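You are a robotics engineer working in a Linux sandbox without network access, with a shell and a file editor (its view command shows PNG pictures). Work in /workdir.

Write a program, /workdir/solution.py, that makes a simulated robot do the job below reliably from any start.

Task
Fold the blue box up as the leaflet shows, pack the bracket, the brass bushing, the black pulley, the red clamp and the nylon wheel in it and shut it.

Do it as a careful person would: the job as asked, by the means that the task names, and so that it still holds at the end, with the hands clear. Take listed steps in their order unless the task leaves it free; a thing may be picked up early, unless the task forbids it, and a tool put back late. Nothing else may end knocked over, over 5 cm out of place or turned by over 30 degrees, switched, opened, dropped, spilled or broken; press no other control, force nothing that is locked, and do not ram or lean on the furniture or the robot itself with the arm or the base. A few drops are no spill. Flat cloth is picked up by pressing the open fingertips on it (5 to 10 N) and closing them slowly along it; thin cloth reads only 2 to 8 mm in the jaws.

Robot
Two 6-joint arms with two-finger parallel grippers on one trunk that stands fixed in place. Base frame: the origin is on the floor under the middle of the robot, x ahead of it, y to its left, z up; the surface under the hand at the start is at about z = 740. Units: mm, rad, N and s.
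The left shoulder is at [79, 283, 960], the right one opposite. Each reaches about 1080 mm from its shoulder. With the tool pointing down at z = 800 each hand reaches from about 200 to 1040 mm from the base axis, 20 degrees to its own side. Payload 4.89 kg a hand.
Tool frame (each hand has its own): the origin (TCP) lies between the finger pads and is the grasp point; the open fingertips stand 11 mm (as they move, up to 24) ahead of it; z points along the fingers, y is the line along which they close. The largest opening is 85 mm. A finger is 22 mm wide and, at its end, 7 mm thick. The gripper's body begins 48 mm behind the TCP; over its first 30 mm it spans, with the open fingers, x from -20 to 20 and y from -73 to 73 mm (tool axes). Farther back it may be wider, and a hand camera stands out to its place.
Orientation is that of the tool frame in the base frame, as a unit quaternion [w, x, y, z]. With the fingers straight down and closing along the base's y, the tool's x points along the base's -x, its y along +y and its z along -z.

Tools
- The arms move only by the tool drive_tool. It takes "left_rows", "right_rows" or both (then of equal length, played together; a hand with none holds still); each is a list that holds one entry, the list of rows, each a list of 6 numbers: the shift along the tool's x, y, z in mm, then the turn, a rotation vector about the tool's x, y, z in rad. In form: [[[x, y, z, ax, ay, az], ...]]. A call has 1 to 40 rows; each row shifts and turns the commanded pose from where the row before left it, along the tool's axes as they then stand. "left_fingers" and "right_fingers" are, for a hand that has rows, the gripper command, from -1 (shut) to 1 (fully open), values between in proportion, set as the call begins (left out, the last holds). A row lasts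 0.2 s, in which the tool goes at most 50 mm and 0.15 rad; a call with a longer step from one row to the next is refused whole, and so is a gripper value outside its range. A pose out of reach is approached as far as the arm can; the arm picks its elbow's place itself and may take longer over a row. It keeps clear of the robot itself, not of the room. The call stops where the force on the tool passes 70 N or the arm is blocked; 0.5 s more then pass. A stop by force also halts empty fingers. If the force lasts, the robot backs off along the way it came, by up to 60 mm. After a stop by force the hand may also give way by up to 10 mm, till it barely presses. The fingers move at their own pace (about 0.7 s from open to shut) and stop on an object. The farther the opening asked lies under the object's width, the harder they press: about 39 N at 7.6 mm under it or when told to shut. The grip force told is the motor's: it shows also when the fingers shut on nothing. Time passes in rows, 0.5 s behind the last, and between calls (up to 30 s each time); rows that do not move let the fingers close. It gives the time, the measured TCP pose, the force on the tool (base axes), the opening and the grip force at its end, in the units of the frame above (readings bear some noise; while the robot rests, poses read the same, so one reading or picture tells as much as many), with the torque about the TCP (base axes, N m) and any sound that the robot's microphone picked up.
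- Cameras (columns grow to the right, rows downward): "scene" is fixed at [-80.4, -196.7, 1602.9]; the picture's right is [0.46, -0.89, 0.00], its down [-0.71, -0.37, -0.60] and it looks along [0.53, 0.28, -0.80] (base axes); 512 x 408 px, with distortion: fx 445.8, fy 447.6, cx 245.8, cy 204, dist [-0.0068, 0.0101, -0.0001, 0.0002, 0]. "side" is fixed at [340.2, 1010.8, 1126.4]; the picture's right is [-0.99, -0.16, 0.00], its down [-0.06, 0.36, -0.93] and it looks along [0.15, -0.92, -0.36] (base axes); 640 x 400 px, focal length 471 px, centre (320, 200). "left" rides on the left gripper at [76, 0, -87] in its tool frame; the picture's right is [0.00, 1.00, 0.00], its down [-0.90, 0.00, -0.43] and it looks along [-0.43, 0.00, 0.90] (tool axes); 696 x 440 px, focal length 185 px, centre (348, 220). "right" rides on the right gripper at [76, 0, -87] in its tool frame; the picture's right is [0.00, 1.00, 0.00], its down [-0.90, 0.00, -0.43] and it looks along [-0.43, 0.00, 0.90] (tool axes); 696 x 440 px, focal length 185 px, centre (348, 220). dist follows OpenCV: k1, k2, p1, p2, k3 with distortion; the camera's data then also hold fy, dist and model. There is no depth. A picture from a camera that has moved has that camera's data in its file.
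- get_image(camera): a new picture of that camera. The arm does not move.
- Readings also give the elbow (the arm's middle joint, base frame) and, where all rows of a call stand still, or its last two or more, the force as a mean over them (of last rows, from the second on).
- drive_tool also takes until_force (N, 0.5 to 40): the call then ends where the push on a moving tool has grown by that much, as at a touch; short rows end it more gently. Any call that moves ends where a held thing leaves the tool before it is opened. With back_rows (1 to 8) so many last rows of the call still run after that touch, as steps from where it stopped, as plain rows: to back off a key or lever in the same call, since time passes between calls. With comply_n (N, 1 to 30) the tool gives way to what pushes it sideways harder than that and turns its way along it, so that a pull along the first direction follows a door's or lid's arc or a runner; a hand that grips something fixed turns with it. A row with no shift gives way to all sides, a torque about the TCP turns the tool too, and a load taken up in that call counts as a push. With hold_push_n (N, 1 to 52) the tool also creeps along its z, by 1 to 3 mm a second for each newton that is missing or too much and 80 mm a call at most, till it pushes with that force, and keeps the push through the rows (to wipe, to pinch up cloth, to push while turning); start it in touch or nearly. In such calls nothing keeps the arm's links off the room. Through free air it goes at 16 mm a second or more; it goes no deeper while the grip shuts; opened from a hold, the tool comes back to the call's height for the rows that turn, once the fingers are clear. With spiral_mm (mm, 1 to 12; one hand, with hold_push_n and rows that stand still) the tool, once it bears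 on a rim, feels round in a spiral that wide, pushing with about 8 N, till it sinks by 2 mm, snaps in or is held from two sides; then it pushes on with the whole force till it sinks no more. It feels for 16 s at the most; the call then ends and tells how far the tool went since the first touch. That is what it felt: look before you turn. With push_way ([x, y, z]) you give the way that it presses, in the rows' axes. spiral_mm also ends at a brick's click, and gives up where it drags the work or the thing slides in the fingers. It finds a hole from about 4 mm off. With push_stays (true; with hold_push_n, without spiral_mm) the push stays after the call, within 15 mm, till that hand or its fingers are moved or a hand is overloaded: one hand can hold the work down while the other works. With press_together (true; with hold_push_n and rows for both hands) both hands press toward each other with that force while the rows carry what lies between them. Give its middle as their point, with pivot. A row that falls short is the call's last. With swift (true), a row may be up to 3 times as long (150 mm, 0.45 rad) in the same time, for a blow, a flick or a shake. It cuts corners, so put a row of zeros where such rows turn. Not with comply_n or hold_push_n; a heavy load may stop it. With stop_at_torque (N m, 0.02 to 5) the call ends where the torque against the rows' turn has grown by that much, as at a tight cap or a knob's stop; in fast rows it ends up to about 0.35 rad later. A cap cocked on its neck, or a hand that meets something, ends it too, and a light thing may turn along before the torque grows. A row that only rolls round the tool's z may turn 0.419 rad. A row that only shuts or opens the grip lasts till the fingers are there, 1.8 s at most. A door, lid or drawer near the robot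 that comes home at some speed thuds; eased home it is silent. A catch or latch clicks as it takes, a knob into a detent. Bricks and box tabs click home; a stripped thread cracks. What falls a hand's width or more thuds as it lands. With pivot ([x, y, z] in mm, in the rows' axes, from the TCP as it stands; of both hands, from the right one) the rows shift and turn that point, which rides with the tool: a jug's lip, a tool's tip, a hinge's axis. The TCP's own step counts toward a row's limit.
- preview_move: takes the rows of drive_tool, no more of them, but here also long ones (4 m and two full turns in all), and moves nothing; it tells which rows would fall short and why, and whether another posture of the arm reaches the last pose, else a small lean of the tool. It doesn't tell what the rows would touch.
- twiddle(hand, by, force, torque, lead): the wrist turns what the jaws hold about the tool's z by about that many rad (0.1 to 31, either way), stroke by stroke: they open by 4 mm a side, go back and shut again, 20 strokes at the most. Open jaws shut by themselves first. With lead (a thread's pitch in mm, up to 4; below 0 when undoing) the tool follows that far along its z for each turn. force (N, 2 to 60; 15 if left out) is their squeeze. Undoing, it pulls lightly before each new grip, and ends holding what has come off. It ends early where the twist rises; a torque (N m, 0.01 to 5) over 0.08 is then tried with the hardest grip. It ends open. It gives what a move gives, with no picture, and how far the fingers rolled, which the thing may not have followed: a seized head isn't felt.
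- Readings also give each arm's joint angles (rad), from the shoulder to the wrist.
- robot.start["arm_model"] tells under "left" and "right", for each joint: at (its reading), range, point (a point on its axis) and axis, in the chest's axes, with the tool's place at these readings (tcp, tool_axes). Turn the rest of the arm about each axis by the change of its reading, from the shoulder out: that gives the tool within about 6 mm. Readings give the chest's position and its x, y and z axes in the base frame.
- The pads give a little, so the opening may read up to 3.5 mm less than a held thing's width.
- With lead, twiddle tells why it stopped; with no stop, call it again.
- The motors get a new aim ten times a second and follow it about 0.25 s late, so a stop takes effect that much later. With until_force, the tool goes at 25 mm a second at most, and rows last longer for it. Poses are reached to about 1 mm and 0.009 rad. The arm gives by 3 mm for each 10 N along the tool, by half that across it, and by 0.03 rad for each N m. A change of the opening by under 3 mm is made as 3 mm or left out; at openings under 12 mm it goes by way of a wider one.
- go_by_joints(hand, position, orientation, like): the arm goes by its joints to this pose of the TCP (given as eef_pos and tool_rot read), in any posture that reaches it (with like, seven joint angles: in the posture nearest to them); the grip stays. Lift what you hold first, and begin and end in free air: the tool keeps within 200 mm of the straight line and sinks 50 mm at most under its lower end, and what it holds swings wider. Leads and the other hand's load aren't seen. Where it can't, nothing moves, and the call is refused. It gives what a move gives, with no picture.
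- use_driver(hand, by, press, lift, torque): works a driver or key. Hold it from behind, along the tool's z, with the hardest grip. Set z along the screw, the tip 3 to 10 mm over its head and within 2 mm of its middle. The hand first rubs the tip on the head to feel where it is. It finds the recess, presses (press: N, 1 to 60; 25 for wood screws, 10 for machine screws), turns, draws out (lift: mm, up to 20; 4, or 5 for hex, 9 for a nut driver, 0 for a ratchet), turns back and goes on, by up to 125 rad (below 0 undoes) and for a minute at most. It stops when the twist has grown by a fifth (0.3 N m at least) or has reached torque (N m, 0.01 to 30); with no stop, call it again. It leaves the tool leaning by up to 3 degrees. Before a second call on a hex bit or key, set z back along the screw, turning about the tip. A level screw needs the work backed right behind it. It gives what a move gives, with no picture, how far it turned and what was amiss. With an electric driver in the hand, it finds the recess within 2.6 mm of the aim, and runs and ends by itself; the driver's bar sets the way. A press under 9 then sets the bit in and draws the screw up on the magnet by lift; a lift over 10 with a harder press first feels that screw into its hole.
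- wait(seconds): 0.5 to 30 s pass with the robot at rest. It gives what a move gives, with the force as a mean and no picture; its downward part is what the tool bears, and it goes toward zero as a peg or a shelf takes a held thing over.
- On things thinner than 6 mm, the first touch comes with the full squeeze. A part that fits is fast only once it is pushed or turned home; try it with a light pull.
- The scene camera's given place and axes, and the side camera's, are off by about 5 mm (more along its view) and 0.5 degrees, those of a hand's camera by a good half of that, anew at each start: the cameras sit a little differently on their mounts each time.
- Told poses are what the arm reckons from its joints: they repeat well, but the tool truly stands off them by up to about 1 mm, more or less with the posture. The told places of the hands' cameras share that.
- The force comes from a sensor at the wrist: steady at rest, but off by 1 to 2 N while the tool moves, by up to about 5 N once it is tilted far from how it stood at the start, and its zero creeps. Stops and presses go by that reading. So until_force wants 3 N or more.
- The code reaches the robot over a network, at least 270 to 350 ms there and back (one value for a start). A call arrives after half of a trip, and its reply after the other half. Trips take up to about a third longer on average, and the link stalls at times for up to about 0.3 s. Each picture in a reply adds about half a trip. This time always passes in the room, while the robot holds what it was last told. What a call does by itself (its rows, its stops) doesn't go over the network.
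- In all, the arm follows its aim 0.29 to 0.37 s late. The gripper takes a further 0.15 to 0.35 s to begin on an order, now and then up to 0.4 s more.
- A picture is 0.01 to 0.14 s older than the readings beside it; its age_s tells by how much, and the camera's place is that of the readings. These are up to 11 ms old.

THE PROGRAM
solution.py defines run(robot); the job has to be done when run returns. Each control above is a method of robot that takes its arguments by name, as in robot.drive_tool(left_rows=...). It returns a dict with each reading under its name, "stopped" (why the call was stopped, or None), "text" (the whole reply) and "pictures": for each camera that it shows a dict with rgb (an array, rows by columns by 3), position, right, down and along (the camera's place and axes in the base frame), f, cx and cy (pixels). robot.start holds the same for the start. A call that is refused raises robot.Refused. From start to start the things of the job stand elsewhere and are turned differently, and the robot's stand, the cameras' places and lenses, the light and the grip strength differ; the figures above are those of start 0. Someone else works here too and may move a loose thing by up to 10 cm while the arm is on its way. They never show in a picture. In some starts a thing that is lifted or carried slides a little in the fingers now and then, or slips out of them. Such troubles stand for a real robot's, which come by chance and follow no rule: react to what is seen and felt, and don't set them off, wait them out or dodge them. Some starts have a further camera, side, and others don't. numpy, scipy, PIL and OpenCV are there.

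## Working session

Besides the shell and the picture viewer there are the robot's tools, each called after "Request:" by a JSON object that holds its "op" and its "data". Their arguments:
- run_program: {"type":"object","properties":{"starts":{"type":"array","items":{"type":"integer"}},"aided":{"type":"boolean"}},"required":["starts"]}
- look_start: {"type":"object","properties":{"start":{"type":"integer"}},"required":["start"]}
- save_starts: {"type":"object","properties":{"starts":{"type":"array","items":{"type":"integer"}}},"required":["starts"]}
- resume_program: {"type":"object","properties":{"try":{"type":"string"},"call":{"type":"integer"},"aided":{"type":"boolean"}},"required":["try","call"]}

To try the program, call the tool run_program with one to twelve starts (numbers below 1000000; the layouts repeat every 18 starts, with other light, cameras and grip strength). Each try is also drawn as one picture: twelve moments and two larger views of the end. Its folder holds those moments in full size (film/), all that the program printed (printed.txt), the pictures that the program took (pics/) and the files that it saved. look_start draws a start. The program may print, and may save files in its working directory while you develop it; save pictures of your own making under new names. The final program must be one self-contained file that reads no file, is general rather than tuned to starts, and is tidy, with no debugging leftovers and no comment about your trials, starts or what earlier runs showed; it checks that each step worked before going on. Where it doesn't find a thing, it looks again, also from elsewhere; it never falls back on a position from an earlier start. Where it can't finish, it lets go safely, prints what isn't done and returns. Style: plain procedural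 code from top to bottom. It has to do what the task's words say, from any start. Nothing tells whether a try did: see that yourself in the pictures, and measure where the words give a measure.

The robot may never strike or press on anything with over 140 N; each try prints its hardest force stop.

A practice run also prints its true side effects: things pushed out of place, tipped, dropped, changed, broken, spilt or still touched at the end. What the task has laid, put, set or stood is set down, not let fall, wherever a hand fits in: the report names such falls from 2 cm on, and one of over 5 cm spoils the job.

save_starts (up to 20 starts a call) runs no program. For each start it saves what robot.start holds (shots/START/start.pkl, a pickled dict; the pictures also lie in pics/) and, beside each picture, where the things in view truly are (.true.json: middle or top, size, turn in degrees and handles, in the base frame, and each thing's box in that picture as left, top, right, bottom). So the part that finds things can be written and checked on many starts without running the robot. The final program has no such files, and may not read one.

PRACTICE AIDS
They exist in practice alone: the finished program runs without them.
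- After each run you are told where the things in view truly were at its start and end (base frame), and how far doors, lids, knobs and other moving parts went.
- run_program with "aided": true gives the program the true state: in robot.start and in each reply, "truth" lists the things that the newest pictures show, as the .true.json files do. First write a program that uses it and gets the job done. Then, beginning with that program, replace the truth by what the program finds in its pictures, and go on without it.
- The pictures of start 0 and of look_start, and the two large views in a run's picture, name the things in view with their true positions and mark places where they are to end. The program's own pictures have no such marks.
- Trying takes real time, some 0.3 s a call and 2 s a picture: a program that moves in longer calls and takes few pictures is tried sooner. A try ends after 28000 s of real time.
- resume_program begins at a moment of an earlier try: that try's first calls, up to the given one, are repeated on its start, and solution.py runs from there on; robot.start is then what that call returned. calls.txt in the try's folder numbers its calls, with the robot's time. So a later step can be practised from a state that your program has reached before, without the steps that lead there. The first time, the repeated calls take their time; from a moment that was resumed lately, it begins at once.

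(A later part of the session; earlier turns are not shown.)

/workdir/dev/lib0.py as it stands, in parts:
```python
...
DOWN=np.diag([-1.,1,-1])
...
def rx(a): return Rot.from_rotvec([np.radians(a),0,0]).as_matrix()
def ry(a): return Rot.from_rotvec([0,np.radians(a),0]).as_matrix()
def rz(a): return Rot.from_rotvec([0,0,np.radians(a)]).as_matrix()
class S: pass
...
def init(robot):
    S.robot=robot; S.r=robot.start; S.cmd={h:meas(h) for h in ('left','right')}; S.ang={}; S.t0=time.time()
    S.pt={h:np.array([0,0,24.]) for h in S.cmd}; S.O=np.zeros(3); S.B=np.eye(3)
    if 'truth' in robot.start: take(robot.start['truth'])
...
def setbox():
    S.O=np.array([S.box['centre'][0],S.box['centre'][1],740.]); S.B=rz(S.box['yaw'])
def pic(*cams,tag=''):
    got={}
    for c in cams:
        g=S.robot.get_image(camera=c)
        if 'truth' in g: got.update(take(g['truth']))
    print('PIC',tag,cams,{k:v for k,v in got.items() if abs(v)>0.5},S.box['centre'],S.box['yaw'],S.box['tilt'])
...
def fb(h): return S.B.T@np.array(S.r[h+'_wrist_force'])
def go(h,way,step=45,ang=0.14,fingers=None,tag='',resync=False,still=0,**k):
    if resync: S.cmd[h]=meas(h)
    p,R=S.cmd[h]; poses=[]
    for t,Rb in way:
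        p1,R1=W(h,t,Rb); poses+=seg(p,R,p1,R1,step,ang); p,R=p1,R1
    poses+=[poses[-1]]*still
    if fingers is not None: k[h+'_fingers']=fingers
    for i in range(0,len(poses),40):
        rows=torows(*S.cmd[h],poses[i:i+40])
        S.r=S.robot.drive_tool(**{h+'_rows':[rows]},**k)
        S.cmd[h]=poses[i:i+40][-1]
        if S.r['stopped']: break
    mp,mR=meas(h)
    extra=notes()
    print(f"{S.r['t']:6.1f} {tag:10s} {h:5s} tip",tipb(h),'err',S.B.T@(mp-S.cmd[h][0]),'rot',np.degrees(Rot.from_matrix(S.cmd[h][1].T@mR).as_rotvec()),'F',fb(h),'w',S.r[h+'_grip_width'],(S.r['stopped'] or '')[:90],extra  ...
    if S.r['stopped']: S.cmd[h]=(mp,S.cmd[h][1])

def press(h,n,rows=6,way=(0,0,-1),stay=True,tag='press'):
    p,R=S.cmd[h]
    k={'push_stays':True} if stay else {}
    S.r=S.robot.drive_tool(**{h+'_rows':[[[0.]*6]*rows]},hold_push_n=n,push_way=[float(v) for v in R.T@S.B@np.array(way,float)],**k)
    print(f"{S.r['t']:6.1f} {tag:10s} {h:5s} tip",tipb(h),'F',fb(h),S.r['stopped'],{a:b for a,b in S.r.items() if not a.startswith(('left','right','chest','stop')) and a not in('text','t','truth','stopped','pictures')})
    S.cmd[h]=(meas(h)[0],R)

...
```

View /workdir/tmp/map0.png

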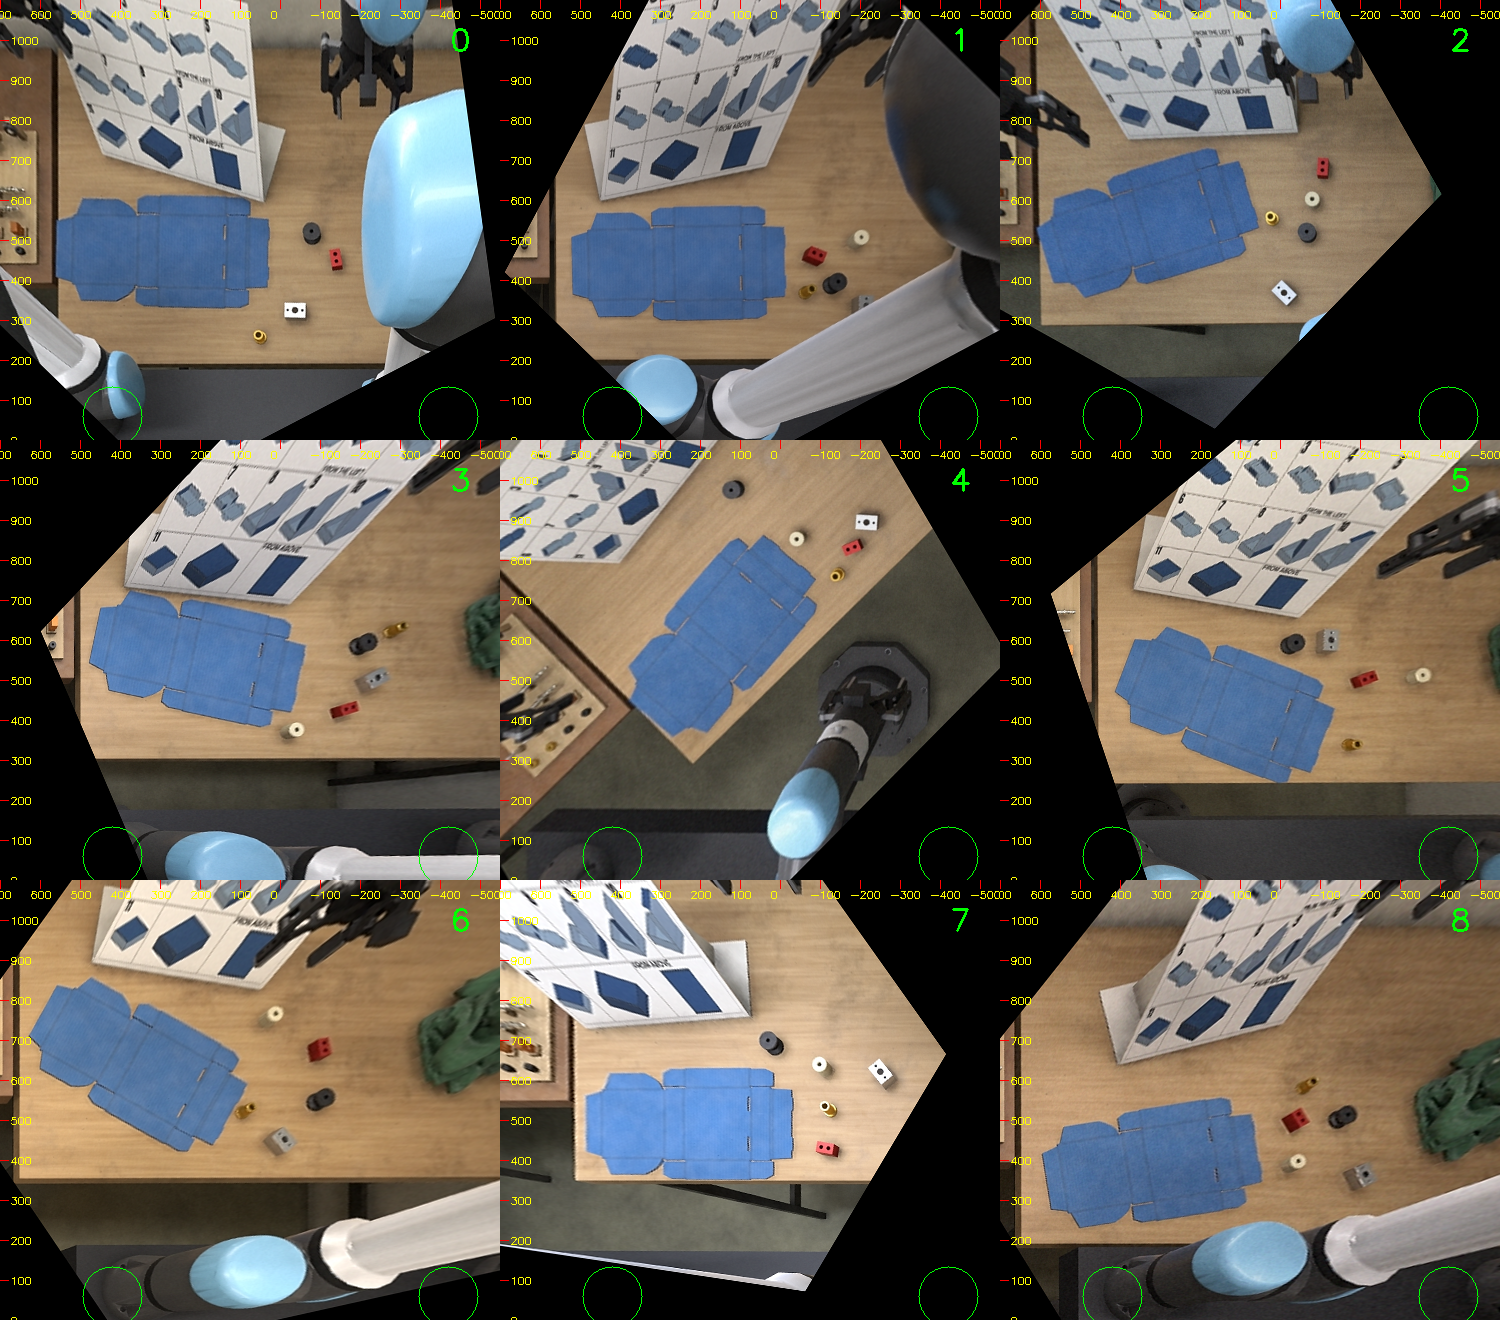

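View /workdir/tmp/map1.png

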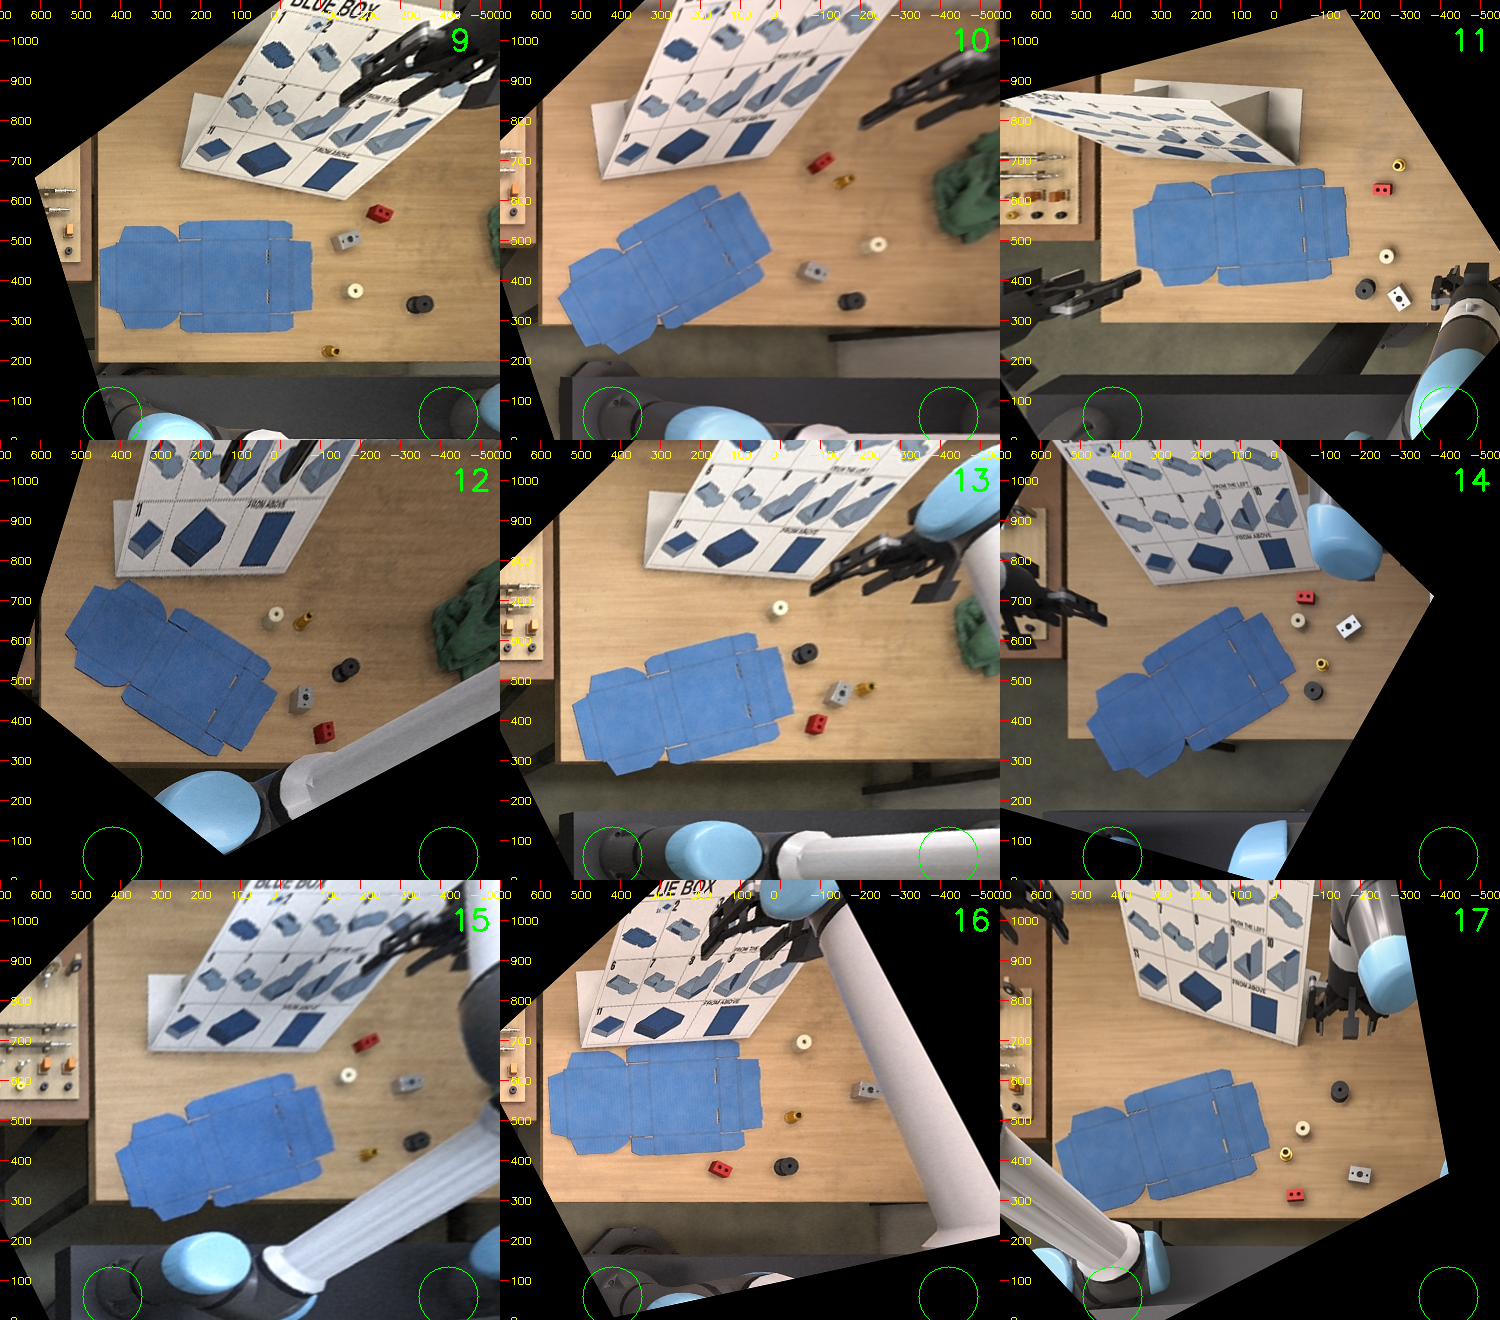

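```bash
cd /workdir; cat > dev/e8.py <<'E'
def run(robot):
    init(robot); setbox(); print(S.box)
    RH=rx(-25)@rz(-90)@DOWN
    go('left',[([0,40,150],RH),([0,40,20],RH)],fingers=-1)
    go('left',[([0,40,9],RH)],step=5)
    press('left',8)
    go('left',[([-25,40,7],RH)],step=3,hold_push_n=8,push_way=[float(v) for v in RH.T@np.array([0,0,-1.])],push_stays=True)
    pic('left'); setbox()
    RL=rz(35)@ry(-50)@DOWN
    go('right',[([-170,-10,100],RL),([-160,-10,-10],RL)],fingers=-1)
    go('right',[([-130,-10,-18],RL)],step=8,still=3)
    F0=fb('right')
    pic('right')
    def P(t):
        go('right',[(t,RL)],step=3,still=2); 
        print('       dF',np.array(S.r['right_mean force'])-F0 if 'right_mean force' in S.r else None)
        pic('left')
    for z in (-14,-11,-8,-5,-2,2,6,10,15):
        P([-130+max(0,z)*0.5,-10,z])
    go('right',[([-150,-10,5],RL)],step=8,still=2); pic('left')
    for t in ([-122,-10,15],[-116,-10,22],[-110,-10,28],[-103,-10,32],[-95,-10,34]): P(t)
    go('right',[([-150,-10,20],RL)],step=10); pic('left'); pic('left')
    robot.wait(seconds=20); pic('left')
    for x in (-85,-75,-65):
        P([x,-10,34])
        go('right',[([-135,-10,30],RL)],step=10)
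        pic('left')
    robot.wait(seconds=20); pic('left')
E
cat dev/lib0.py dev/e8.py > solution.py
```

```text
(no output)
```

Request:
{"op": "run_program", "data": {"starts": [7], "aided": true}}

```text
start 7: the program ran to its end; ended at 130 s after 57 calls; force stops 0; side effects: parts box is still touched; picture: runs/010_start7/film.png
truly, at the start (base frame, mm): blue box middle [488.0, 173.0, 741.0], turned 0.0 degrees; bracket middle [604.0, -251.0, 749.0], turned -141.0 degrees; blue box inside top [488.0, 175.0, 743.0], turned 0.0 degrees; brass bushing middle [520.0, -115.0, 750.0], turned -24.0 degrees; black pulley middle [683.0, 27.0, 749.0], turned -100.0 degrees; red clamp middle [420.0, -113.0, 749.0], turned -100.0 degrees; nylon wheel middle [623.0, -101.0, 750.0], turned -8.0 degrees; blue box right back ear middle [604.0, 284.0, 741.0], turned to 0.0 degrees (shut 90.0, open 0.0); box leaflet middle [837.0, 302.0, 873.0], turned -86.0 degrees; blue box right side middle [604.0, 173.0, 741.0], turned to 0.0 degrees (shut 90.0, open 0.0); blue box right lid wing middle [594.0, 394.0, 741.0], turned to 0.0 degrees (shut 90.0, open 0.0); blue box back wall middle [488.0, 285.0, 741.0], turned to -0.0 degrees (shut 90.0, open 0.0); blue box lid middle [488.0, 391.0, 741.0], turned to 0.0 degrees (shut 90.0, open 0.0); blue box right front ear middle [603.0, 61.0, 741.0], turned to -0.0 degrees (shut 90.0, open 0.0); blue box left back ear middle [372.0, 284.0, 741.0], turned to 0.0 degrees (shut 90.0, open 0.0); blue box lid flap middle [489.0, 492.0, 741.0], turned to 0.0 degrees (shut 90.0, open 0.0)
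truly, at the end (base frame, mm): blue box middle [470.0, 173.0, 741.0], turned 0.0 degrees; bracket middle [604.0, -251.0, 749.0], turned -141.0 degrees; blue box inside top [470.0, 175.0, 743.0], turned 0.0 degrees; brass bushing middle [520.0, -115.0, 750.0], turned -24.0 degrees; black pulley middle [683.0, 27.0, 749.0], turned -100.0 degrees; red clamp middle [420.0, -113.0, 749.0], turned -100.0 degrees; nylon wheel middle [623.0, -101.0, 750.0], turned -8.0 degrees; blue box back wall middle [471.0, 284.0, 741.0], turned to 0.0 degrees (shut 90.0, open 0.0); blue box left side middle [354.0, 174.0, 742.0], turned to 0.1 degrees (shut 90.0, open 0.0); blue box left back ear middle [355.0, 285.0, 742.0], turned to 0.1 degrees (shut 90.0, open 0.0); blue box right side middle [586.0, 172.0, 742.0], turned to 0.1 degrees (shut 90.0, open 0.0); blue box left front ear middle [353.0, 61.0, 742.0], turned to -0.0 degrees (shut 90.0, open 0.0); blue box right back ear middle [587.0, 283.0, 742.0], turned to 0.1 degrees (shut 90.0, open 0.0); blue box front wall middle [469.0, 62.0, 742.0], turned to 0.1 degrees (shut 90.0, open 0.0); blue box lid middle [472.0, 390.0, 741.0], turned to -0.0 degrees (shut 90.0, open 0.0); blue box wall top middle [469.0, 34.0, 742.0], turned to -0.0 degrees (shut 90.0, open 0.0)
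truly, parts that move: blue box right back ear turns from 90 (shut) to 0 (open) degrees: 0 at the start, 0 to 0.1 on the way, 0.1 at the end; blue box right side turns from 90 (shut) to 0 (open) degrees: 0 at the start, 0 to 0.1 on the way, 0.1 at the end; blue box right lid wing turns from 90 (shut) to 0 (open) degrees: 0 at the start, 0 to 0 on the way, 0 at the end; blue box back wall turns from 90 (shut) to 0 (open) degrees: -0 at the start, -0 to -0 on the way, 0 at the end; blue box lid turns from 90 (shut) to 0 (open) degrees: 0 at the start, 0 to 0 on the way, -0 at the end; blue box right front ear turns from 90 (shut) to 0 (open) degrees: -0 at the start, -0 to -0 on the way, -0 at the end; blue box left back ear turns from 90 (shut) to 0 (open) degrees: 0 at the start, 0 to 0.1 on the way, 0.1 at the end; blue box lid flap turns from 90 (shut) to 0 (open) degrees: 0 at the start, 0 to 0 on the way, 0 at the end
e arm can: row 3 (row 3: the arm would meet the robot's body; short by 6.0 mm and 0.0 rad)"]
PIC  ('left',) {} [470.0, 173.0, 741.0] 0.0 0
  43.7            right tip [-142.1  -10.7   60.3] err [-20.   -0.8  45.4] rot [-0.2  0.2 -0.2] F [0.4 0.  0.9] w 0.0  
       dF [-0.7  0.2 -0.3]
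PIC  ('left',) {} [470.0, 173.0, 741.0] 0.0 0
  46.4            right tip [-136.5  -11.    67.4] err [-20.4  -1.1  45.5] rot [-0.2  0.2 -0.2] F [ 1.  -0.2  1.3] w 0.0  
       dF [-0.3 -0.1 -0.4]
PIC  ('left',) {} [470.0, 173.0, 741.0] 0.0 0
  49.0            right tip [-130.3  -11.2   73.3] err [-20.2  -1.3  45.4] rot [-0.2  0.2 -0.2] F [0.4 0.1 1.2] w 0.0  
       dF [-0.4  0.1 -0.4]
PIC  ('left',) {} [470.0, 173.0, 741.0] 0.0 0
  51.5            right tip [-123.9  -10.1   77.5] err [-20.8  -0.2  45.6] rot [-0.2  0.2 -0.2] F [ 0.5 -0.1  1.1] w 0.0  
       dF [-0.6  0.1 -0.3]
PIC  ('left',) {} [470.0, 173.0, 741.0] 0.0 0
  54.1            right tip [-115.7  -10.7   79.7] err [-20.6  -0.7  45.8] rot [ 0.   0.1 -0.2] F [ 0.3 -0.2  0.6] w 0.0  
       dF [-0.6 -0.  -0.3]
PIC  ('left',) {} [470.0, 173.0, 741.0] 0.0 0
  56.8            right tip [-170.8  -11.    65.8] err [-20.7  -1.1  45.9] rot [-0.2  0.2 -0.2] F [ 0.6 -0.1  0.8] w 0.0  
PIC  ('left',) {} [470.0, 173.0, 741.0] 0.0 0
PIC  ('left',) {} [470.0, 173.0, 741.0] 0.0 0
PIC  ('left',) {} [470.0, 173.0, 741.0] 0.0 0
  85.4            right tip [-106.    -9.7   79.9] err [-20.9   0.3  46. ] rot [ 0.   0.1 -0.2] F [ 0.8 -0.3  1.3] w 0.0  
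       dF [-0.4 -0.  -0.4]
PIC  ('left',) {} [470.0, 173.0, 741.0] 0.0 0
  88.2            right tip [-155.6  -10.3   76. ] err [-20.5  -0.3  46.1] rot [ 0.   0.1 -0.2] F [0.7 0.1 1. ] w 0.0  
PIC  ('left',) {} [470.0, 173.0, 741.0] 0.0 0
  94.4            right tip [-95.1  -8.2  80.5] err [-20.    1.7  46.6] rot [-0.1  0.1 -0.2] F [0.6 0.4 1.2] w 0.0  
       dF [-0.6  0.5 -0.4]
PIC  ('left',) {} [470.0, 173.0, 741.0] 0.0 0
  97.4            right tip [-155.1   -8.3   76.4] err [-20.    1.7  46.5] rot [ 0.   0.2 -0.2] F [1.3 0.4 1.2] w 0.0  
PIC  ('left',) {} [470.0, 173.0, 741.0] 0.0 0
 104.2            right tip [-84.7  -9.3  81. ] err [-19.6   0.7  47.1] rot [ 0.   0.2 -0.2] F [ 0.9 -0.2  1.6] w 0.0  
       dF [-0.1  0.1 -0.2]
PIC  ('left',) {} [470.0, 173.0, 741.0] 0.0 0
 107.4            right tip [-154.6   -9.5   77.6] err [-19.5   0.5  47.7] rot [ 0.   0.2 -0.2] F [ 1.  -0.1  1. ] w 0.0  
PIC  ('left',) {} [470.0, 173.0, 741.0] 0.0 0
PIC  ('left',) {} [470.0, 173.0, 741.0] 0.0 0
```

```bash
cd /workdir; cat $(ls -d runs/* | tail -1)/printed.txt | cut -c1-250 | head -54
```

```text
{'name': 'blue box', 'centre': [488.0, 173.0, 741.0], 'size': [183.0, 173.0, 3.0], 'yaw': 0.0, 'tilt': 0, 'foot_top_z': [740.0, 743.0]}
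   3.9            left  tip [-0.2 39.9 19.9] err [-0.1 -0.1 -0.1] rot [0.3 0.  0. ] F [-0.4  0.7  0.6] w 0.0  
   5.5            left  tip [-0.4 39.9  8.7] err [-0.3 -0.1 -0.3] rot [ 0.2  0.1 -0.1] F [-0.3  0.4  0.5] w 0.0  
   7.7 press      left  tip [-0.3 40.   6.9] F [-2.3  0.   8. ] None {}
  10.5            left  tip [-23.7  40.1   7.1] err [1.2 0.1 0.1] rot [-0.3  0.1 -0. ] F [2.2 1.2 8.3] w 0.0  
PIC  ('left',) {} [471.0, 173.0, 741.0] 0.0 0
  15.2            right tip [-164.1  -10.9   23. ] err [-4.  -1.  33.1] rot [-0.2  0.2 -0.2] F [0.8 0.2 1.6] w 0.0  ["right hand out of reach, approached as far as the arm can: row 16 (row 16: the arm would meet the robot's body; short by 34.0 mm and
  16.4            right tip [-162.8  -10.6   23.3] err [-32.7  -0.7  41.4] rot [-0.2  0.2 -0.2] F [ 1.  -0.2  1.4] w 0.0  ["right hand out of reach, approached as far as the arm can: row 1 (row 1: the arm would meet the robot's body; short by 7.0 mm 
PIC  ('right',) {} [470.0, 173.0, 741.0] 0.0 0
  18.8            right tip [-162.8  -10.7   26.9] err [-32.7  -0.8  41. ] rot [-0.2  0.2 -0.2] F [ 0.7 -0.1  0.9] w 0.0  
       dF [-0.1  0.1 -0.5]
PIC  ('left',) {} [470.0, 173.0, 741.0] 0.0 0
  20.9            right tip [-163.   -10.7   29.4] err [-32.9  -0.8  40.5] rot [-0.2  0.2 -0.2] F [ 0.9 -0.3  1.1] w 0.0  
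       dF [-0.2  0.2 -0.2]
PIC  ('left',) {} [470.0, 173.0, 741.0] 0.0 0
  23.1            right tip [-163.   -10.7   32.6] err [-32.9  -0.8  40.7] rot [-0.2  0.2 -0.2] F [0.7 0.  0.8] w 0.0  
       dF [-0.4  0.1 -0.6]
PIC  ('left',) {} [470.0, 173.0, 741.0] 0.0 0
  25.4            right tip [-163.3  -10.9   35.6] err [-33.2  -1.   40.7] rot [-0.2  0.2 -0.2] F [ 0.9 -0.3  0.9] w 0.0  
       dF [-0.2  0.  -0.4]
PIC  ('left',) {} [470.0, 173.0, 741.0] 0.0 0
  27.6            right tip [-163.1  -10.7   38.7] err [-33.   -0.8  40.8] rot [-0.2  0.2 -0.2] F [ 0.8 -0.2  1. ] w 0.0  
       dF [-0.3  0.3 -0.4]
PIC  ('left',) {} [470.0, 173.0, 741.0] 0.0 0
  30.0            right tip [-161.9  -10.2   43.1] err [-32.8  -0.3  41.2] rot [-0.2  0.2 -0.2] F [ 0.9 -0.8  1. ] w 0.0  
       dF [-0.2 -0.3 -0.5]
PIC  ('left',) {} [470.0, 173.0, 741.0] 0.0 0
  32.4            right tip [-159.8  -10.6   47.1] err [-32.7  -0.7  41.2] rot [-0.2  0.2 -0.2] F [0.7 0.  0.9] w 0.0  
       dF [-0.2  0.1 -0.5]
PIC  ('left',) {} [470.0, 173.0, 741.0] 0.0 0
  34.8            right tip [-157.9  -10.9   51.1] err [-32.8  -1.   41.2] rot [-0.2  0.2 -0.2] F [0.4 0.2 0.9] w 0.0  
       dF [-0.3  0.3 -0.4]
PIC  ('left',) {} [470.0, 173.0, 741.0] 0.0 0
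  37.3            right tip [-155.9  -10.9   55.8] err [-33.3  -1.   40.9] rot [-0.2  0.2 -0.2] F [0.5 0.  1.1] w 0.0  
       dF [-0.7  0.  -0.6]
PIC  ('left',) {} [470.0, 173.0, 741.0] 0.0 0
  39.6            right tip [-170.3  -11.1   50.5] err [-20.2  -1.2  45.6] rot [-0.2  0.2 -0.2] F [ 0.9 -0.1  0.6] w 0.0  ["right hand out of reach, approached as far as the arm can: row 3 (row 3: the arm would meet the robot's body; short by 6.0 mm 
PIC  ('left',) {} [470.0, 173.0, 741.0] 0.0 0
  43.7            right tip [-142.1  -10.7   60.3] err [-20.   -0.8  45.4] rot [-0.2  0.2 -0.2] F [0.4 0.  0.9] w 0.0  
       dF [-0.7  0.2 -0.3]
PIC  ('left',) {} [470.0, 173.0, 741.0] 0.0 0
  46.4            right tip [-136.5  -11.    67.4] err [-20.4  -1.1  45.5] rot [-0.2  0.2 -0.2] F [ 1.  -0.2  1.3] w 0.0  
       dF [-0.3 -0.1 -0.4]
PIC  ('left',) {} [470.0, 173.0, 741.0] 0.0 0
  49.0            right tip [-130.3  -11.2   73.3] err [-20.2  -1.3  45.4] rot [-0.2  0.2 -0.2] F [0.4 0.1 1.2] w 0.0  
       dF [-0.4  0.1 -0.4]
PIC  ('left',) {} [470.0, 173.0, 741.0] 0.0 0
  51.5            right tip [-123.9  -10.1   77.5] err [-20.8  -0.2  45.6] rot [-0.2  0.2 -0.2] F [ 0.5 -0.1  1.1] w 0.0  
       dF [-0.6  0.1 -0.3]
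PIC  ('left',) {} [470.0, 173.0, 741.0] 0.0 0
  54.1            right tip [-115.7  -10.7   79.7] err [-20.6  -0.7  45.8] rot [ 0.   0.1 -0.2] F [ 0.3 -0.2  0.6] w 0.0  
       dF [-0.6 -0.  -0.3]
PIC  ('left',) {} [470.0, 173.0, 741.0] 0.0 0
  56.8            right tip [-170.8  -11.    65.8] err [-20.7  -1.1  45.9] rot [-0.2  0.2 -0.2] F [ 0.6 -0.1  0.8] w 0.0  
```

```bash
cd /workdir; python3 - <<'E'
s=open('dev/lib0.py').read()
s=s.replace("    if S.r['stopped']: S.cmd[h]=(mp,S.cmd[h][1])","    if S.r['stopped']: S.cmd[h]=(mp,S.cmd[h][1])\n    if 'out of reach' in S.r['text']: raise RuntimeError('reach')")
open('dev/lib0.py','w').write(s)
E
cat > dev/e8.py <<'E'
def run(robot):
    init(robot); setbox(); print(S.box)
    RH=rx(30)@rz(90)@DOWN
    go('right',[([30,-40,150],RH),([30,-40,20],RH)],fingers=-1)
    go('right',[([30,-40,10],RH)],step=5)
    press('right',8)
    go('right',[([-5,-40,8],RH)],step=3,hold_push_n=8,push_way=[float(v) for v in RH.T@np.array([0,0,-1.])],push_stays=True)
    press('right',25)
    pic('right'); setbox()
    S.pt['left']=np.array([0,42.6,11.])
    RL=ry(-20)@rz(90)@DOWN
    go('left',[([-150,20,100],RL),([-145,20,0],RL)],fingers=1)
    go('left',[([-141,20,-14],RL)],step=8,still=4)
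    F0=np.array(S.r['left_mean force'])
    def P(t):
        go('left',[(t,RL)],step=3,still=3); 
        print('       dF',np.round(np.array(S.r['left_mean force'])-F0,2).tolist())
        pic('right')
    def arc(a,inter=2,ov=14):
        A=np.radians(a); return [-91.5-(49-inter)*np.cos(A)+ov*np.sin(np.radians(20)),20,1.4+49*np.sin(A)-ov*np.cos(np.radians(20))]
    for a in (0,3,6,9,12,16,20,25,30,40):
        P(arc(a))
    go('left',[([-150,20,5],RL)],step=8,still=2); pic('right')
    for t in ([-125,20,12],[-110,20,24],[-100,20,30],[-92,20,34]): P(t)
    go('left',[([-145,20,20],RL)],step=10); pic('right'); pic('right')
    robot.wait(seconds=20); pic('right')
    for x in (-82,-72,-62):
        P([x,20,34])
        go('left',[([-135,20,30],RL)],step=10)
        pic('right')
    robot.wait(seconds=20); pic('right')
E
cat dev/lib0.py dev/e8.py > solution.py
```

```text
(no output)
```

Request:
{"op": "run_program", "data": {"starts": [7], "aided": true}}

```text
start 7: the program ran to its end; ended at 137 s after 57 calls; force stops 0; side effects: parts box is still touched; picture: runs/011_start7/film.png
truly, at the start (base frame, mm): blue box middle [488.0, 173.0, 741.0], turned 0.0 degrees; bracket middle [604.0, -251.0, 749.0], turned -141.0 degrees; blue box inside top [488.0, 175.0, 743.0], turned 0.0 degrees; brass bushing middle [520.0, -115.0, 750.0], turned -24.0 degrees; black pulley middle [683.0, 27.0, 749.0], turned -100.0 degrees; red clamp middle [420.0, -113.0, 749.0], turned -100.0 degrees; nylon wheel middle [623.0, -101.0, 750.0], turned -8.0 degrees; blue box right back ear middle [604.0, 284.0, 741.0], turned to 0.0 degrees (shut 90.0, open 0.0); box leaflet middle [837.0, 302.0, 873.0], turned -86.0 degrees; blue box right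 side middle [604.0, 173.0, 741.0], turned to 0.0 degrees (shut 90.0, open 0.0); blue box right lid wing middle [594.0, 394.0, 741.0], turned to 0.0 degrees (shut 90.0, open 0.0); blue box back wall middle [488.0, 285.0, 741.0], turned to -0.0 degrees (shut 90.0, open 0.0); blue box lid middle [488.0, 391.0, 741.0], turned to 0.0 degrees (shut 90.0, open 0.0); blue box right front ear middle [603.0, 61.0, 741.0], turned to -0.0 degrees (shut 90.0, open 0.0); blue box left back ear middle [372.0, 284.0, 741.0], turned to 0.0 degrees (shut 90.0, open 0.0); blue box lid flap middle [489.0, 492.0, 741.0], turned to 0.0 degrees (shut 90.0, open 0.0)
truly, at the end (base frame, mm): blue box middle [469.0, 177.0, 741.0], turned -3.0 degrees; bracket middle [604.0, -251.0, 749.0], turned -141.0 degrees; blue box inside top [469.0, 178.0, 743.0], turned -3.0 degrees; brass bushing middle [520.0, -115.0, 750.0], turned -24.0 degrees; black pulley middle [683.0, 27.0, 749.0], turned -100.0 degrees; red clamp middle [420.0, -113.0, 749.0], turned -100.0 degrees; nylon wheel middle [623.0, -101.0, 750.0], turned -8.0 degrees; blue box left side middle [369.0, 182.0, 765.0], turned to 71.2 degrees (shut 90.0, open 0.0); blue box front wall middle [463.0, 66.0, 742.0], turned to 0.0 degrees (shut 90.0, open 0.0); blue box wall top middle [462.0, 38.0, 742.0], turned to -0.0 degrees (shut 90.0, open 0.0); blue box left back ear middle [375.0, 292.0, 765.0], turned to 0.1 degrees (shut 90.0, open 0.0); blue box right side middle [585.0, 171.0, 742.0], turned to 0.1 degrees (shut 90.0, open 0.0); blue box right front ear middle [579.0, 58.0, 742.0], turned to 0.0 degrees (shut 90.0, open 0.0); blue box inner wall middle [460.0, 10.0, 742.0], turned to -0.0 degrees (shut 90.0, open 0.0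); blue box left front ear middle [364.0, 69.0, 765.0], turned to -0.0 degrees (shut 90.0, open 0.0); blue box back wall middle [474.0, 288.0, 741.0], turned to 0.0 degrees (shut 90.0, open 0.0)
truly, parts that move: blue box right back ear turns from 90 (shut) to 0 (open) degrees: 0 at the start, 0 to 0.1 on the way, 0.1 at the end; blue box right side turns from 90 (shut) to 0 (open) degrees: 0 at the start, 0 to 0.1 on the way, 0.1 at the end; blue box right lid wing turns from 90 (shut) to 0 (open) degrees: 0 at the start, 0 to 0 on the way, 0 at the end; blue box back wall turns from 90 (shut) to 0 (open) degrees: -0 at the start, -0 to -0 on the way, 0 at the end; blue box lid turns from 90 (shut) to 0 (open) degrees: 0 at the start, 0 to 0 on the way, 0 at the end; blue box right front ear turns from 90 (shut) to 0 (open) degrees: -0 at the start, -0 to -0 on the way, 0 at the end; blue box left back ear turns from 90 (shut) to 0 (open) degrees: 0 at the start, 0 to 0.1 on the way, 0.1 at the end; blue box lid flap turns from 90 (shut) to 0 (open) degrees: 0 at the start, 0 to 0 on the way, 0 at the end
) {'left side': 18.2} [468.0, 176.0, 741.0] -2.0 0
  51.6            left  tip [-130.9   20.5   13.3] err [-5.5  0.3  0.7] rot [-0.9  0.   0.3] F [-14.    1.9   3.4] w 85.5  
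       dF [-13.41, 1.93, 3.54]
PIC  ('right',) {'left side': 25.9} [469.0, 176.0, 741.0] -3.0 0
  55.1            left  tip [-112.8   19.6   24.7] err [-2.7 -0.6  0.5] rot [-0.3  0.   0.2] F [-7.1  1.4  1.3] w 85.5  
       dF [-6.43, 1.05, 1.52]
PIC  ('right',) {'left side': 54.5} [469.0, 176.0, 741.0] -3.0 0
  58.1            left  tip [-102.1   19.7   30.3] err [-2.1 -0.4  0.2] rot [-0.1  0.   0.1] F [-6.2 -0.6  0.9] w 85.2  
       dF [-4.23, -1.49, -1.26]
PIC  ('right',) {'left side': 68.8} [469.0, 176.0, 741.0] -3.0 0
  60.9            left  tip [-94.   20.   33.4] err [-1.9 -0.2 -0.7] rot [-0.1  0.   0.2] F [-4.9  0.5 -4.2] w 85.2  
       dF [-4.28, 0.04, -4.27]
PIC  ('right',) {'left side': 83.2} [469.0, 176.0, 741.0] -3.0 0
  63.6            left  tip [-145.2   20.5   20.2] err [-0.2  0.4  0.3] rot [ 0.1 -0.1  0.2] F [-0.5  0.6 -0.2] w 85.2  
PIC  ('right',) {'left side': 42.9} [469.0, 176.0, 741.0] -3.0 0
PIC  ('right',) {'left side': 42.9} [469.0, 176.0, 741.0] -3.0 0
PIC  ('right',) {'left side': 42.9} [469.0, 176.0, 741.0] -3.0 0
  92.2            left  tip [-84.2  19.8  32.9] err [-2.1 -0.3 -1.2] rot [-0.2 -0.1  0.1] F [-5.8 -0.1 -2.4] w 85.2  
       dF [-5.0, -0.5, -2.54]
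PIC  ('right',) {'left side': 100.3} [469.0, 177.0, 741.0] -3.0 0
  94.9            left  tip [-134.8   20.    30.2] err [ 0.2 -0.1  0.3] rot [ 0.1 -0.1  0.2] F [-0.5  0.2 -0.1] w 85.2  
PIC  ('right',) {'left side': 52.6} [469.0, 177.0, 741.0] -3.0 0
 101.5            left  tip [-72.9  20.4  34.4] err [-0.8  0.2  0.3] rot [-0.2 -0.1  0.2] F [-5.6  0.1 -0.7] w 85.2  
       dF [-4.82, -0.32, -0.74]
PIC  ('right',) {'left side': 117.0} [469.0, 177.0, 741.0] -3.0 0
 104.5            left  tip [-133.9   20.3   30.5] err [1.1 0.2 0.6] rot [ 0.1 -0.1  0.2] F [-0.2  0.2 -0.5] w 85.2  
PIC  ('right',) {'left side': 63.1} [469.0, 177.0, 741.0] -3.0 0
 111.7            left  tip [-62.7  20.   35.5] err [-0.6 -0.1  1.4] rot [-0.2 -0.1  0.1] F [-5.  -0.3  0.6] w 85.2  
       dF [-4.18, -0.31, 0.36]
PIC  ('right',) {'left side': 128.4} [469.0, 177.0, 741.0] -3.0 0
 114.9            left  tip [-134.8   19.9   32. ] err [ 0.2 -0.2  2.1] rot [ 0.1 -0.1  0.2] F [-0.2  0.4 -0.4] w 85.2  
PIC  ('right',) {'left side': 71.3} [469.0, 177.0, 741.0] -3.0 0
PIC  ('right',) {'left side': 71.2} [469.0, 177.0, 741.0] -3.0 0
```

```bash
cd /workdir; cat $(ls -d runs/* | tail -1)/printed.txt | cut -c1-250 | head -44
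```

```text
{'name': 'blue box', 'centre': [488.0, 173.0, 741.0], 'size': [183.0, 173.0, 3.0], 'yaw': 0.0, 'tilt': 0, 'foot_top_z': [740.0, 743.0]}
   3.9            right tip [ 29.2 -39.9  19.4] err [-0.8  0.1 -0.6] rot [-0.   0.  -0.2] F [-0.4  0.3  0.7] w 0.0  
   5.3            right tip [ 29.6 -39.9   9.5] err [-0.4  0.1 -0.5] rot [-0.   0.  -0.2] F [-0.6 -0.4  0.3] w 0.0  
   7.5 press      right tip [ 29.4 -40.    7.7] F [-1.4 -1.1  8.1] None {}
  10.9            right tip [ -3.7 -40.9   8. ] err [ 1.2 -1.   0. ] rot [ 0.3 -0.2 -0.2] F [ 3.5 -0.9  8.6] w 0.0  
  13.2 press      right tip [ -3.7 -41.    7.8] F [ 0.  -4.8 25.2] None {}
PIC  ('right',) {} [467.0, 175.0, 741.0] -2.0 0
  17.8            left  tip [-145.8   20.2    0.2] err [-0.7  0.1  0.2] rot [-0.  -0.1  0.2] F [-0.5  0.3  0. ] w 85.2  
  19.9            left  tip [-141.8   19.8  -13.7] err [-0.8 -0.4  0.3] rot [-0.  -0.1  0.2] F [-0.8  0.5 -0.2] w 85.2  
  22.2            left  tip [-135.4   19.8  -11.8] err [-1.6 -0.2 -0.2] rot [-0.1 -0.   0.1] F [-5.7  0.3 -1.1] w 85.2  
       dF [-4.93, -0.19, -1.09]
PIC  ('right',) {'left side': 0.9} [467.0, 176.0, 741.0] -2.0 0
  24.5            left  tip [-135.4   20.3  -10. ] err [-1.8  0.2 -0.8] rot [-0.  -0.1  0.2] F [-4.7  0.2 -1.4] w 85.2  
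       dF [-3.99, -0.19, -1.38]
PIC  ('right',) {'left side': 3.1} [467.0, 176.0, 741.0] -2.0 0
  26.9            left  tip [-135.2   20.    -7.3] err [-1.7 -0.1 -0.8] rot [-0.1  0.   0.2] F [-6.7  1.7 -2.3] w 85.2  
       dF [-5.8, 1.55, -2.11]
PIC  ('right',) {'left side': 6.1} [467.0, 176.0, 741.0] -2.0 0
  29.2            left  tip [-134.8   20.1   -4.8] err [-1.6 -0.  -0.8] rot [-0.1  0.   0.2] F [-6.4  2.  -2.8] w 85.2  
       dF [-5.81, 1.62, -2.61]
PIC  ('right',) {'left side': 9.0} [467.0, 176.0, 741.0] -2.0 0
  31.6            left  tip [-134.5   20.1   -2.7] err [-1.7 -0.  -1.2] rot [-0.1  0.   0.2] F [-5.6  1.3 -3.5] w 85.2  
       dF [-4.85, 1.31, -3.42]
PIC  ('right',) {'left side': 11.4} [467.0, 176.0, 741.0] -2.0 0
  34.2            left  tip [-133.8   20.3    0.2] err [-1.9  0.1 -1.6] rot [0.  0.  0.2] F [-5.6  2.  -3.9] w 85.2  
       dF [-4.63, 1.78, -4.1]
PIC  ('right',) {'left side': 14.8} [467.0, 176.0, 741.0] -2.0 0
  36.8            left  tip [-132.8   20.5    4. ] err [-2.   0.3 -1. ] rot [0.  0.  0.2] F [-4.7  1.  -4.2] w 85.2  
       dF [-3.7, 0.89, -4.12]
PIC  ('right',) {'left side': 19.6} [467.0, 176.0, 741.0] -2.0 0
  39.3            left  tip [-131.    20.4    8. ] err [-1.7  0.1 -1. ] rot [ 0.  -0.1  0.4] F [-5.1  2.8 -3.7] w 85.2  
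       dF [-4.3, 2.8, -3.94]
PIC  ('right',) {'left side': 24.6} [467.0, 176.0, 741.0] -2.0 0
  41.9            left  tip [-129.5   20.5   11.8] err [-2.1  0.2 -1. ] rot [ 0.  -0.1  0.4] F [-4.3  3.2 -3.7] w 85.2  
       dF [-3.45, 3.05, -3.78]
PIC  ('right',) {'left side': 29.5} [467.0, 176.0, 741.0] -2.0 0
  44.7            left  tip [-124.6   20.4   19.1] err [-1.9  0.2 -0.6] rot [0.  0.  0.2] F [-4.2  2.1 -3.4] w 85.2  
       dF [-3.51, 1.18, -3.43]
PIC  ('right',) {'left side': 39.9} [468.0, 176.0, 741.0] -2.0 0
  47.5            left  tip [-150.9   20.1    5.5] err [-0.8  0.   0.5] rot [-0.  -0.1  0.2] F [-0.5 -0.  -0.1] w 85.2  
PIC  ('right',) {'left side': 18.2} [468.0, 176.0, 741.0] -2.0 0
  51.6            left  tip [-130.9   20.5   13.3] err [-5.5  0.3  0.7] rot [-0.9  0.   0.3] F [-14.    1.9   3.4] w 85.5  
       dF [-13.41, 1.93, 3.54]
PIC  ('right',) {'left side': 25.9} [469.0, 176.0, 741.0] -3.0 0
```

```bash
cd /workdir; cat >> dev/lib0.py <<'E'
def rzv(v): return rz(np.degrees(np.arctan2(v[1],v[0])))
def edge_lift(h,hinge,u,L,inter,cam_out=True,z0=-0.2,top=60):
    hinge=np.array([*hinge,0.]); u=np.array([*u,0.]); Z=np.array([0,0,1.])
    R=rzv(-u if cam_out else u)@DOWN
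    S.pt[h]=np.array([-11. if cam_out else 11.,0,11])
    P=lambda r,z:(hinge+u*r+Z*z,R)
    go(h,[P(L+5,90)],fingers=1)
    go(h,[P(L+5,6)])
    go(h,[P(L+4,z0+2),P(L+2,z0)],step=1,still=1)
    go(h,[P(L-inter,z0)],step=2,still=1,tag='push')
    way=[]
    for a in np.arange(3,top+1,3):
        A=np.radians(a); r=L-inter*max(0.6,1-a/100)
        way.append(P(r*np.cos(A) if a>25 else L*np.cos(A)-inter,z0+min(L*np.sin(A),0.8*L*np.sin(A)+2)))
    go(h,way[:6],tag='lift')
    pic(h)
    go(h,way[6:],tag='lift')
    return P
def overfold(h,P,a0,a1,rho):
    way=[]
    for a in list(np.arange(a0,a1,8))+[a1]:
        A=np.radians(a); way.append(P(rho*np.cos(A)+1.4*np.sin(A),1.4+rho*np.sin(A)-1.4*np.cos(A)))
    go(h,way,still=2,tag=f'over{a1}')
E
cat > dev/e9.py <<'E'
def run(robot):
    init(robot); setbox(); print(S.box)
    RH=rx(30)@rz(90)@DOWN
    go('right',[([60,-10,150],RH),([60,0,20],RH)],fingers=-1)
    go('right',[([60,0,10],RH)],step=5)
    press('right',40)
    P=edge_lift('left',(-91.5,0),(-1,0),49,9)
    pic('right')
    if S.ang['left side']<20: return
    for a in (140,150,157):
        overfold('left',P,70,a,38)
        pic('right')
        go('left',[P(-10,36),P(20,36)],step=10)
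        pic('right')
    go('left',[P(20,120)])
    go('right',[([60,0,120],RH)],resync=True)
    pic('left'); setbox()
    RH=rx(-30)@rz(-90)@DOWN
    S.pt['left']=np.array([0,0,24.])
    go('left',[([-40,10,150],RH),([-40,0,20],RH)],fingers=-1)
    go('left',[([-40,0,10],RH)],step=5)
    press('left',40)
    P=edge_lift('right',(91.5,0),(1,0),49,9,cam_out=True)
    pic('left')
    if S.ang['right side']<20: return
    for a in (155,):
        overfold('right',P,70,a,38)
        pic('left')
        go('right',[P(-10,36),P(20,36)],step=10)
        pic('left')
    go('right',[P(20,120)])
    pic('side')
E
cat dev/lib0.py dev/e9.py > solution.py
```

```text
(no output)
```

Request:
{"op": "run_program", "data": {"starts": [1], "aided": true}}

```text
start 1: the program crashed; ended at 4 s after 1 calls; force stops 0; side effects: none; picture: runs/012_start1/film.png
truly, at the start (base frame, mm): blue box middle [433.0, 171.0, 741.0], turned 1.0 degrees; bracket middle [318.0, -206.0, 749.0], turned 0.0 degrees; blue box inside top [433.0, 172.0, 743.0], turned 1.0 degrees; brass bushing middle [360.0, -72.0, 750.0], turned 18.0 degrees; black pulley middle [378.0, -138.0, 749.0], turned 129.0 degrees; red clamp middle [445.0, -87.0, 749.0], turned -112.0 degrees; nylon wheel middle [485.0, -194.0, 750.0], turned 177.0 degrees; box leaflet middle [723.0, 253.0, 873.0], turned -78.0 degrees; blue box right side middle [549.0, 173.0, 741.0], turned to 0.0 degrees (shut 90.0, open 0.0); blue box right front ear middle [551.0, 60.0, 741.0], turned to -0.0 degrees (shut 90.0, open 0.0); blue box front wall middle [435.0, 59.0, 741.0], turned to -0.0 degrees (shut 90.0, open 0.0); blue box right back ear middle [547.0, 283.0, 741.0], turned to 0.0 degrees (shut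 90.0, open 0.0); blue box wall top middle [435.0, 32.0, 741.0], turned to -0.0 degrees (shut 90.0, open 0.0); blue box inner wall middle [436.0, 4.0, 741.0], turned to 0.0 degrees (shut 90.0, open 0.0); green work shirt middle [535.0, -544.0, 781.0], its own corners (two of the hem, then the upper outer ends) [[399.0, -500.0, 742.0], [535.0, -526.0, 741.0], [449.0, -620.0, 743.0], [465.0, -465.0, 741.0]], the middle of its top edge [674.0, -553.0, 749.0], 13% lying open; blue box back wall middle [431.0, 282.0, 741.0], turned to -0.0 degrees (shut 90.0, open 0.0)
truly, at the end (base frame, mm): blue box middle [433.0, 171.0, 741.0], turned 1.0 degrees; bracket middle [318.0, -206.0, 749.0], turned 0.0 degrees; blue box inside top [433.0, 172.0, 743.0], turned 1.0 degrees; brass bushing middle [360.0, -72.0, 750.0], turned 18.0 degrees; black pulley middle [378.0, -138.0, 749.0], turned 129.0 degrees; red clamp middle [445.0, -87.0, 749.0], turned -112.0 degrees; nylon wheel middle [485.0, -194.0, 750.0], turned 177.0 degrees; blue box right side middle [549.0, 173.0, 741.0], turned to 0.0 degrees (shut 90.0, open 0.0); blue box right front ear middle [551.0, 60.0, 741.0], turned to -0.0 degrees (shut 90.0, open 0.0); blue box front wall middle [435.0, 59.0, 741.0], turned to -0.0 degrees (shut 90.0, open 0.0); blue box wall top middle [435.0, 32.0, 741.0], turned to -0.0 degrees (shut 90.0, open 0.0); blue box inner wall middle [436.0, 4.0, 741.0], turned to 0.0 degrees (shut 90.0, open 0.0); blue box right back ear middle [547.0, 283.0, 741.0], turned to 0.0 degrees (shut 90.0, open 0.0); blue box back wall middle [431.0, 282.0, 741.0], turned to -0.0 degrees (shut 90.0, open 0.0); blue box left side middle [317.0, 169.0, 741.0], turned to 0.0 degrees (shut 90.0, open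 0.0); box leaflet middle [723.0, 253.0, 873.0], turned -78.0 degrees
truly, parts that move: blue box right side turns from 90 (shut) to 0 (open) degrees: 0 at the start, 0 to 0 on the way, 0 at the end; blue box right front ear turns from 90 (shut) to 0 (open) degrees: -0 at the start, -0 to -0 on the way, -0 at the end; blue box front wall turns from 90 (shut) to 0 (open) degrees: -0 at the start, -0 to -0 on the way, -0 at the end; blue box right back ear turns from 90 (shut) to 0 (open) degrees: 0 at the start, 0 to 0 on the way, 0 at the end; blue box wall top turns from 90 (shut) to 0 (open) degrees: -0 at the start, -0 to -0 on the way, -0 at the end; blue box inner wall turns from 90 (shut) to 0 (open) degrees: 0 at the start, 0 to 0 on the way, 0 at the end; blue box back wall turns from 90 (shut) to 0 (open) degrees: -0 at the start, -0 to -0 on the way, -0 at the end; blue box left side turns from 90 (shut) to 0 (open) degrees: 0 at the start, 0 to 0 on the way, 0 at the end
{'name': 'blue box', 'centre': [433.0, 171.0, 741.0], 'size': [183.0, 173.0, 3.0], 'yaw': 1.0, 'tilt': 0, 'foot_top_z': [740.0, 743.0]}
   3.4            right tip [ 67.  -26.2 152.6] err [  6.6 -26.  132.7] rot [1.  0.7 3.3] F [-2.4 -2.5 -1.5] w 0.0  ['right hand out of reach, approached as far as the arm can: row 12 (row 12: the arm would meet the other arm; short by 18.0 mm and 0.052 rad)']
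Traceback (most recent call last):
  File "solution.py", line 102, in run
    go('right',[([60,-10,150],RH),([60,0,20],RH)],fingers=-1)
    ~~^^^^^^^^^^^^^^^^^^^^^^^^^^^^^^^^^^^^^^^^^^^^^^^^^^^^^^^
  File "solution.py", line 64, in go
    if 'out of reach' in S.r['text']: raise RuntimeError('reach')
                                      ^^^^^^^^^^^^^^^^^^^^^^^^^^^
RuntimeError: reach
```

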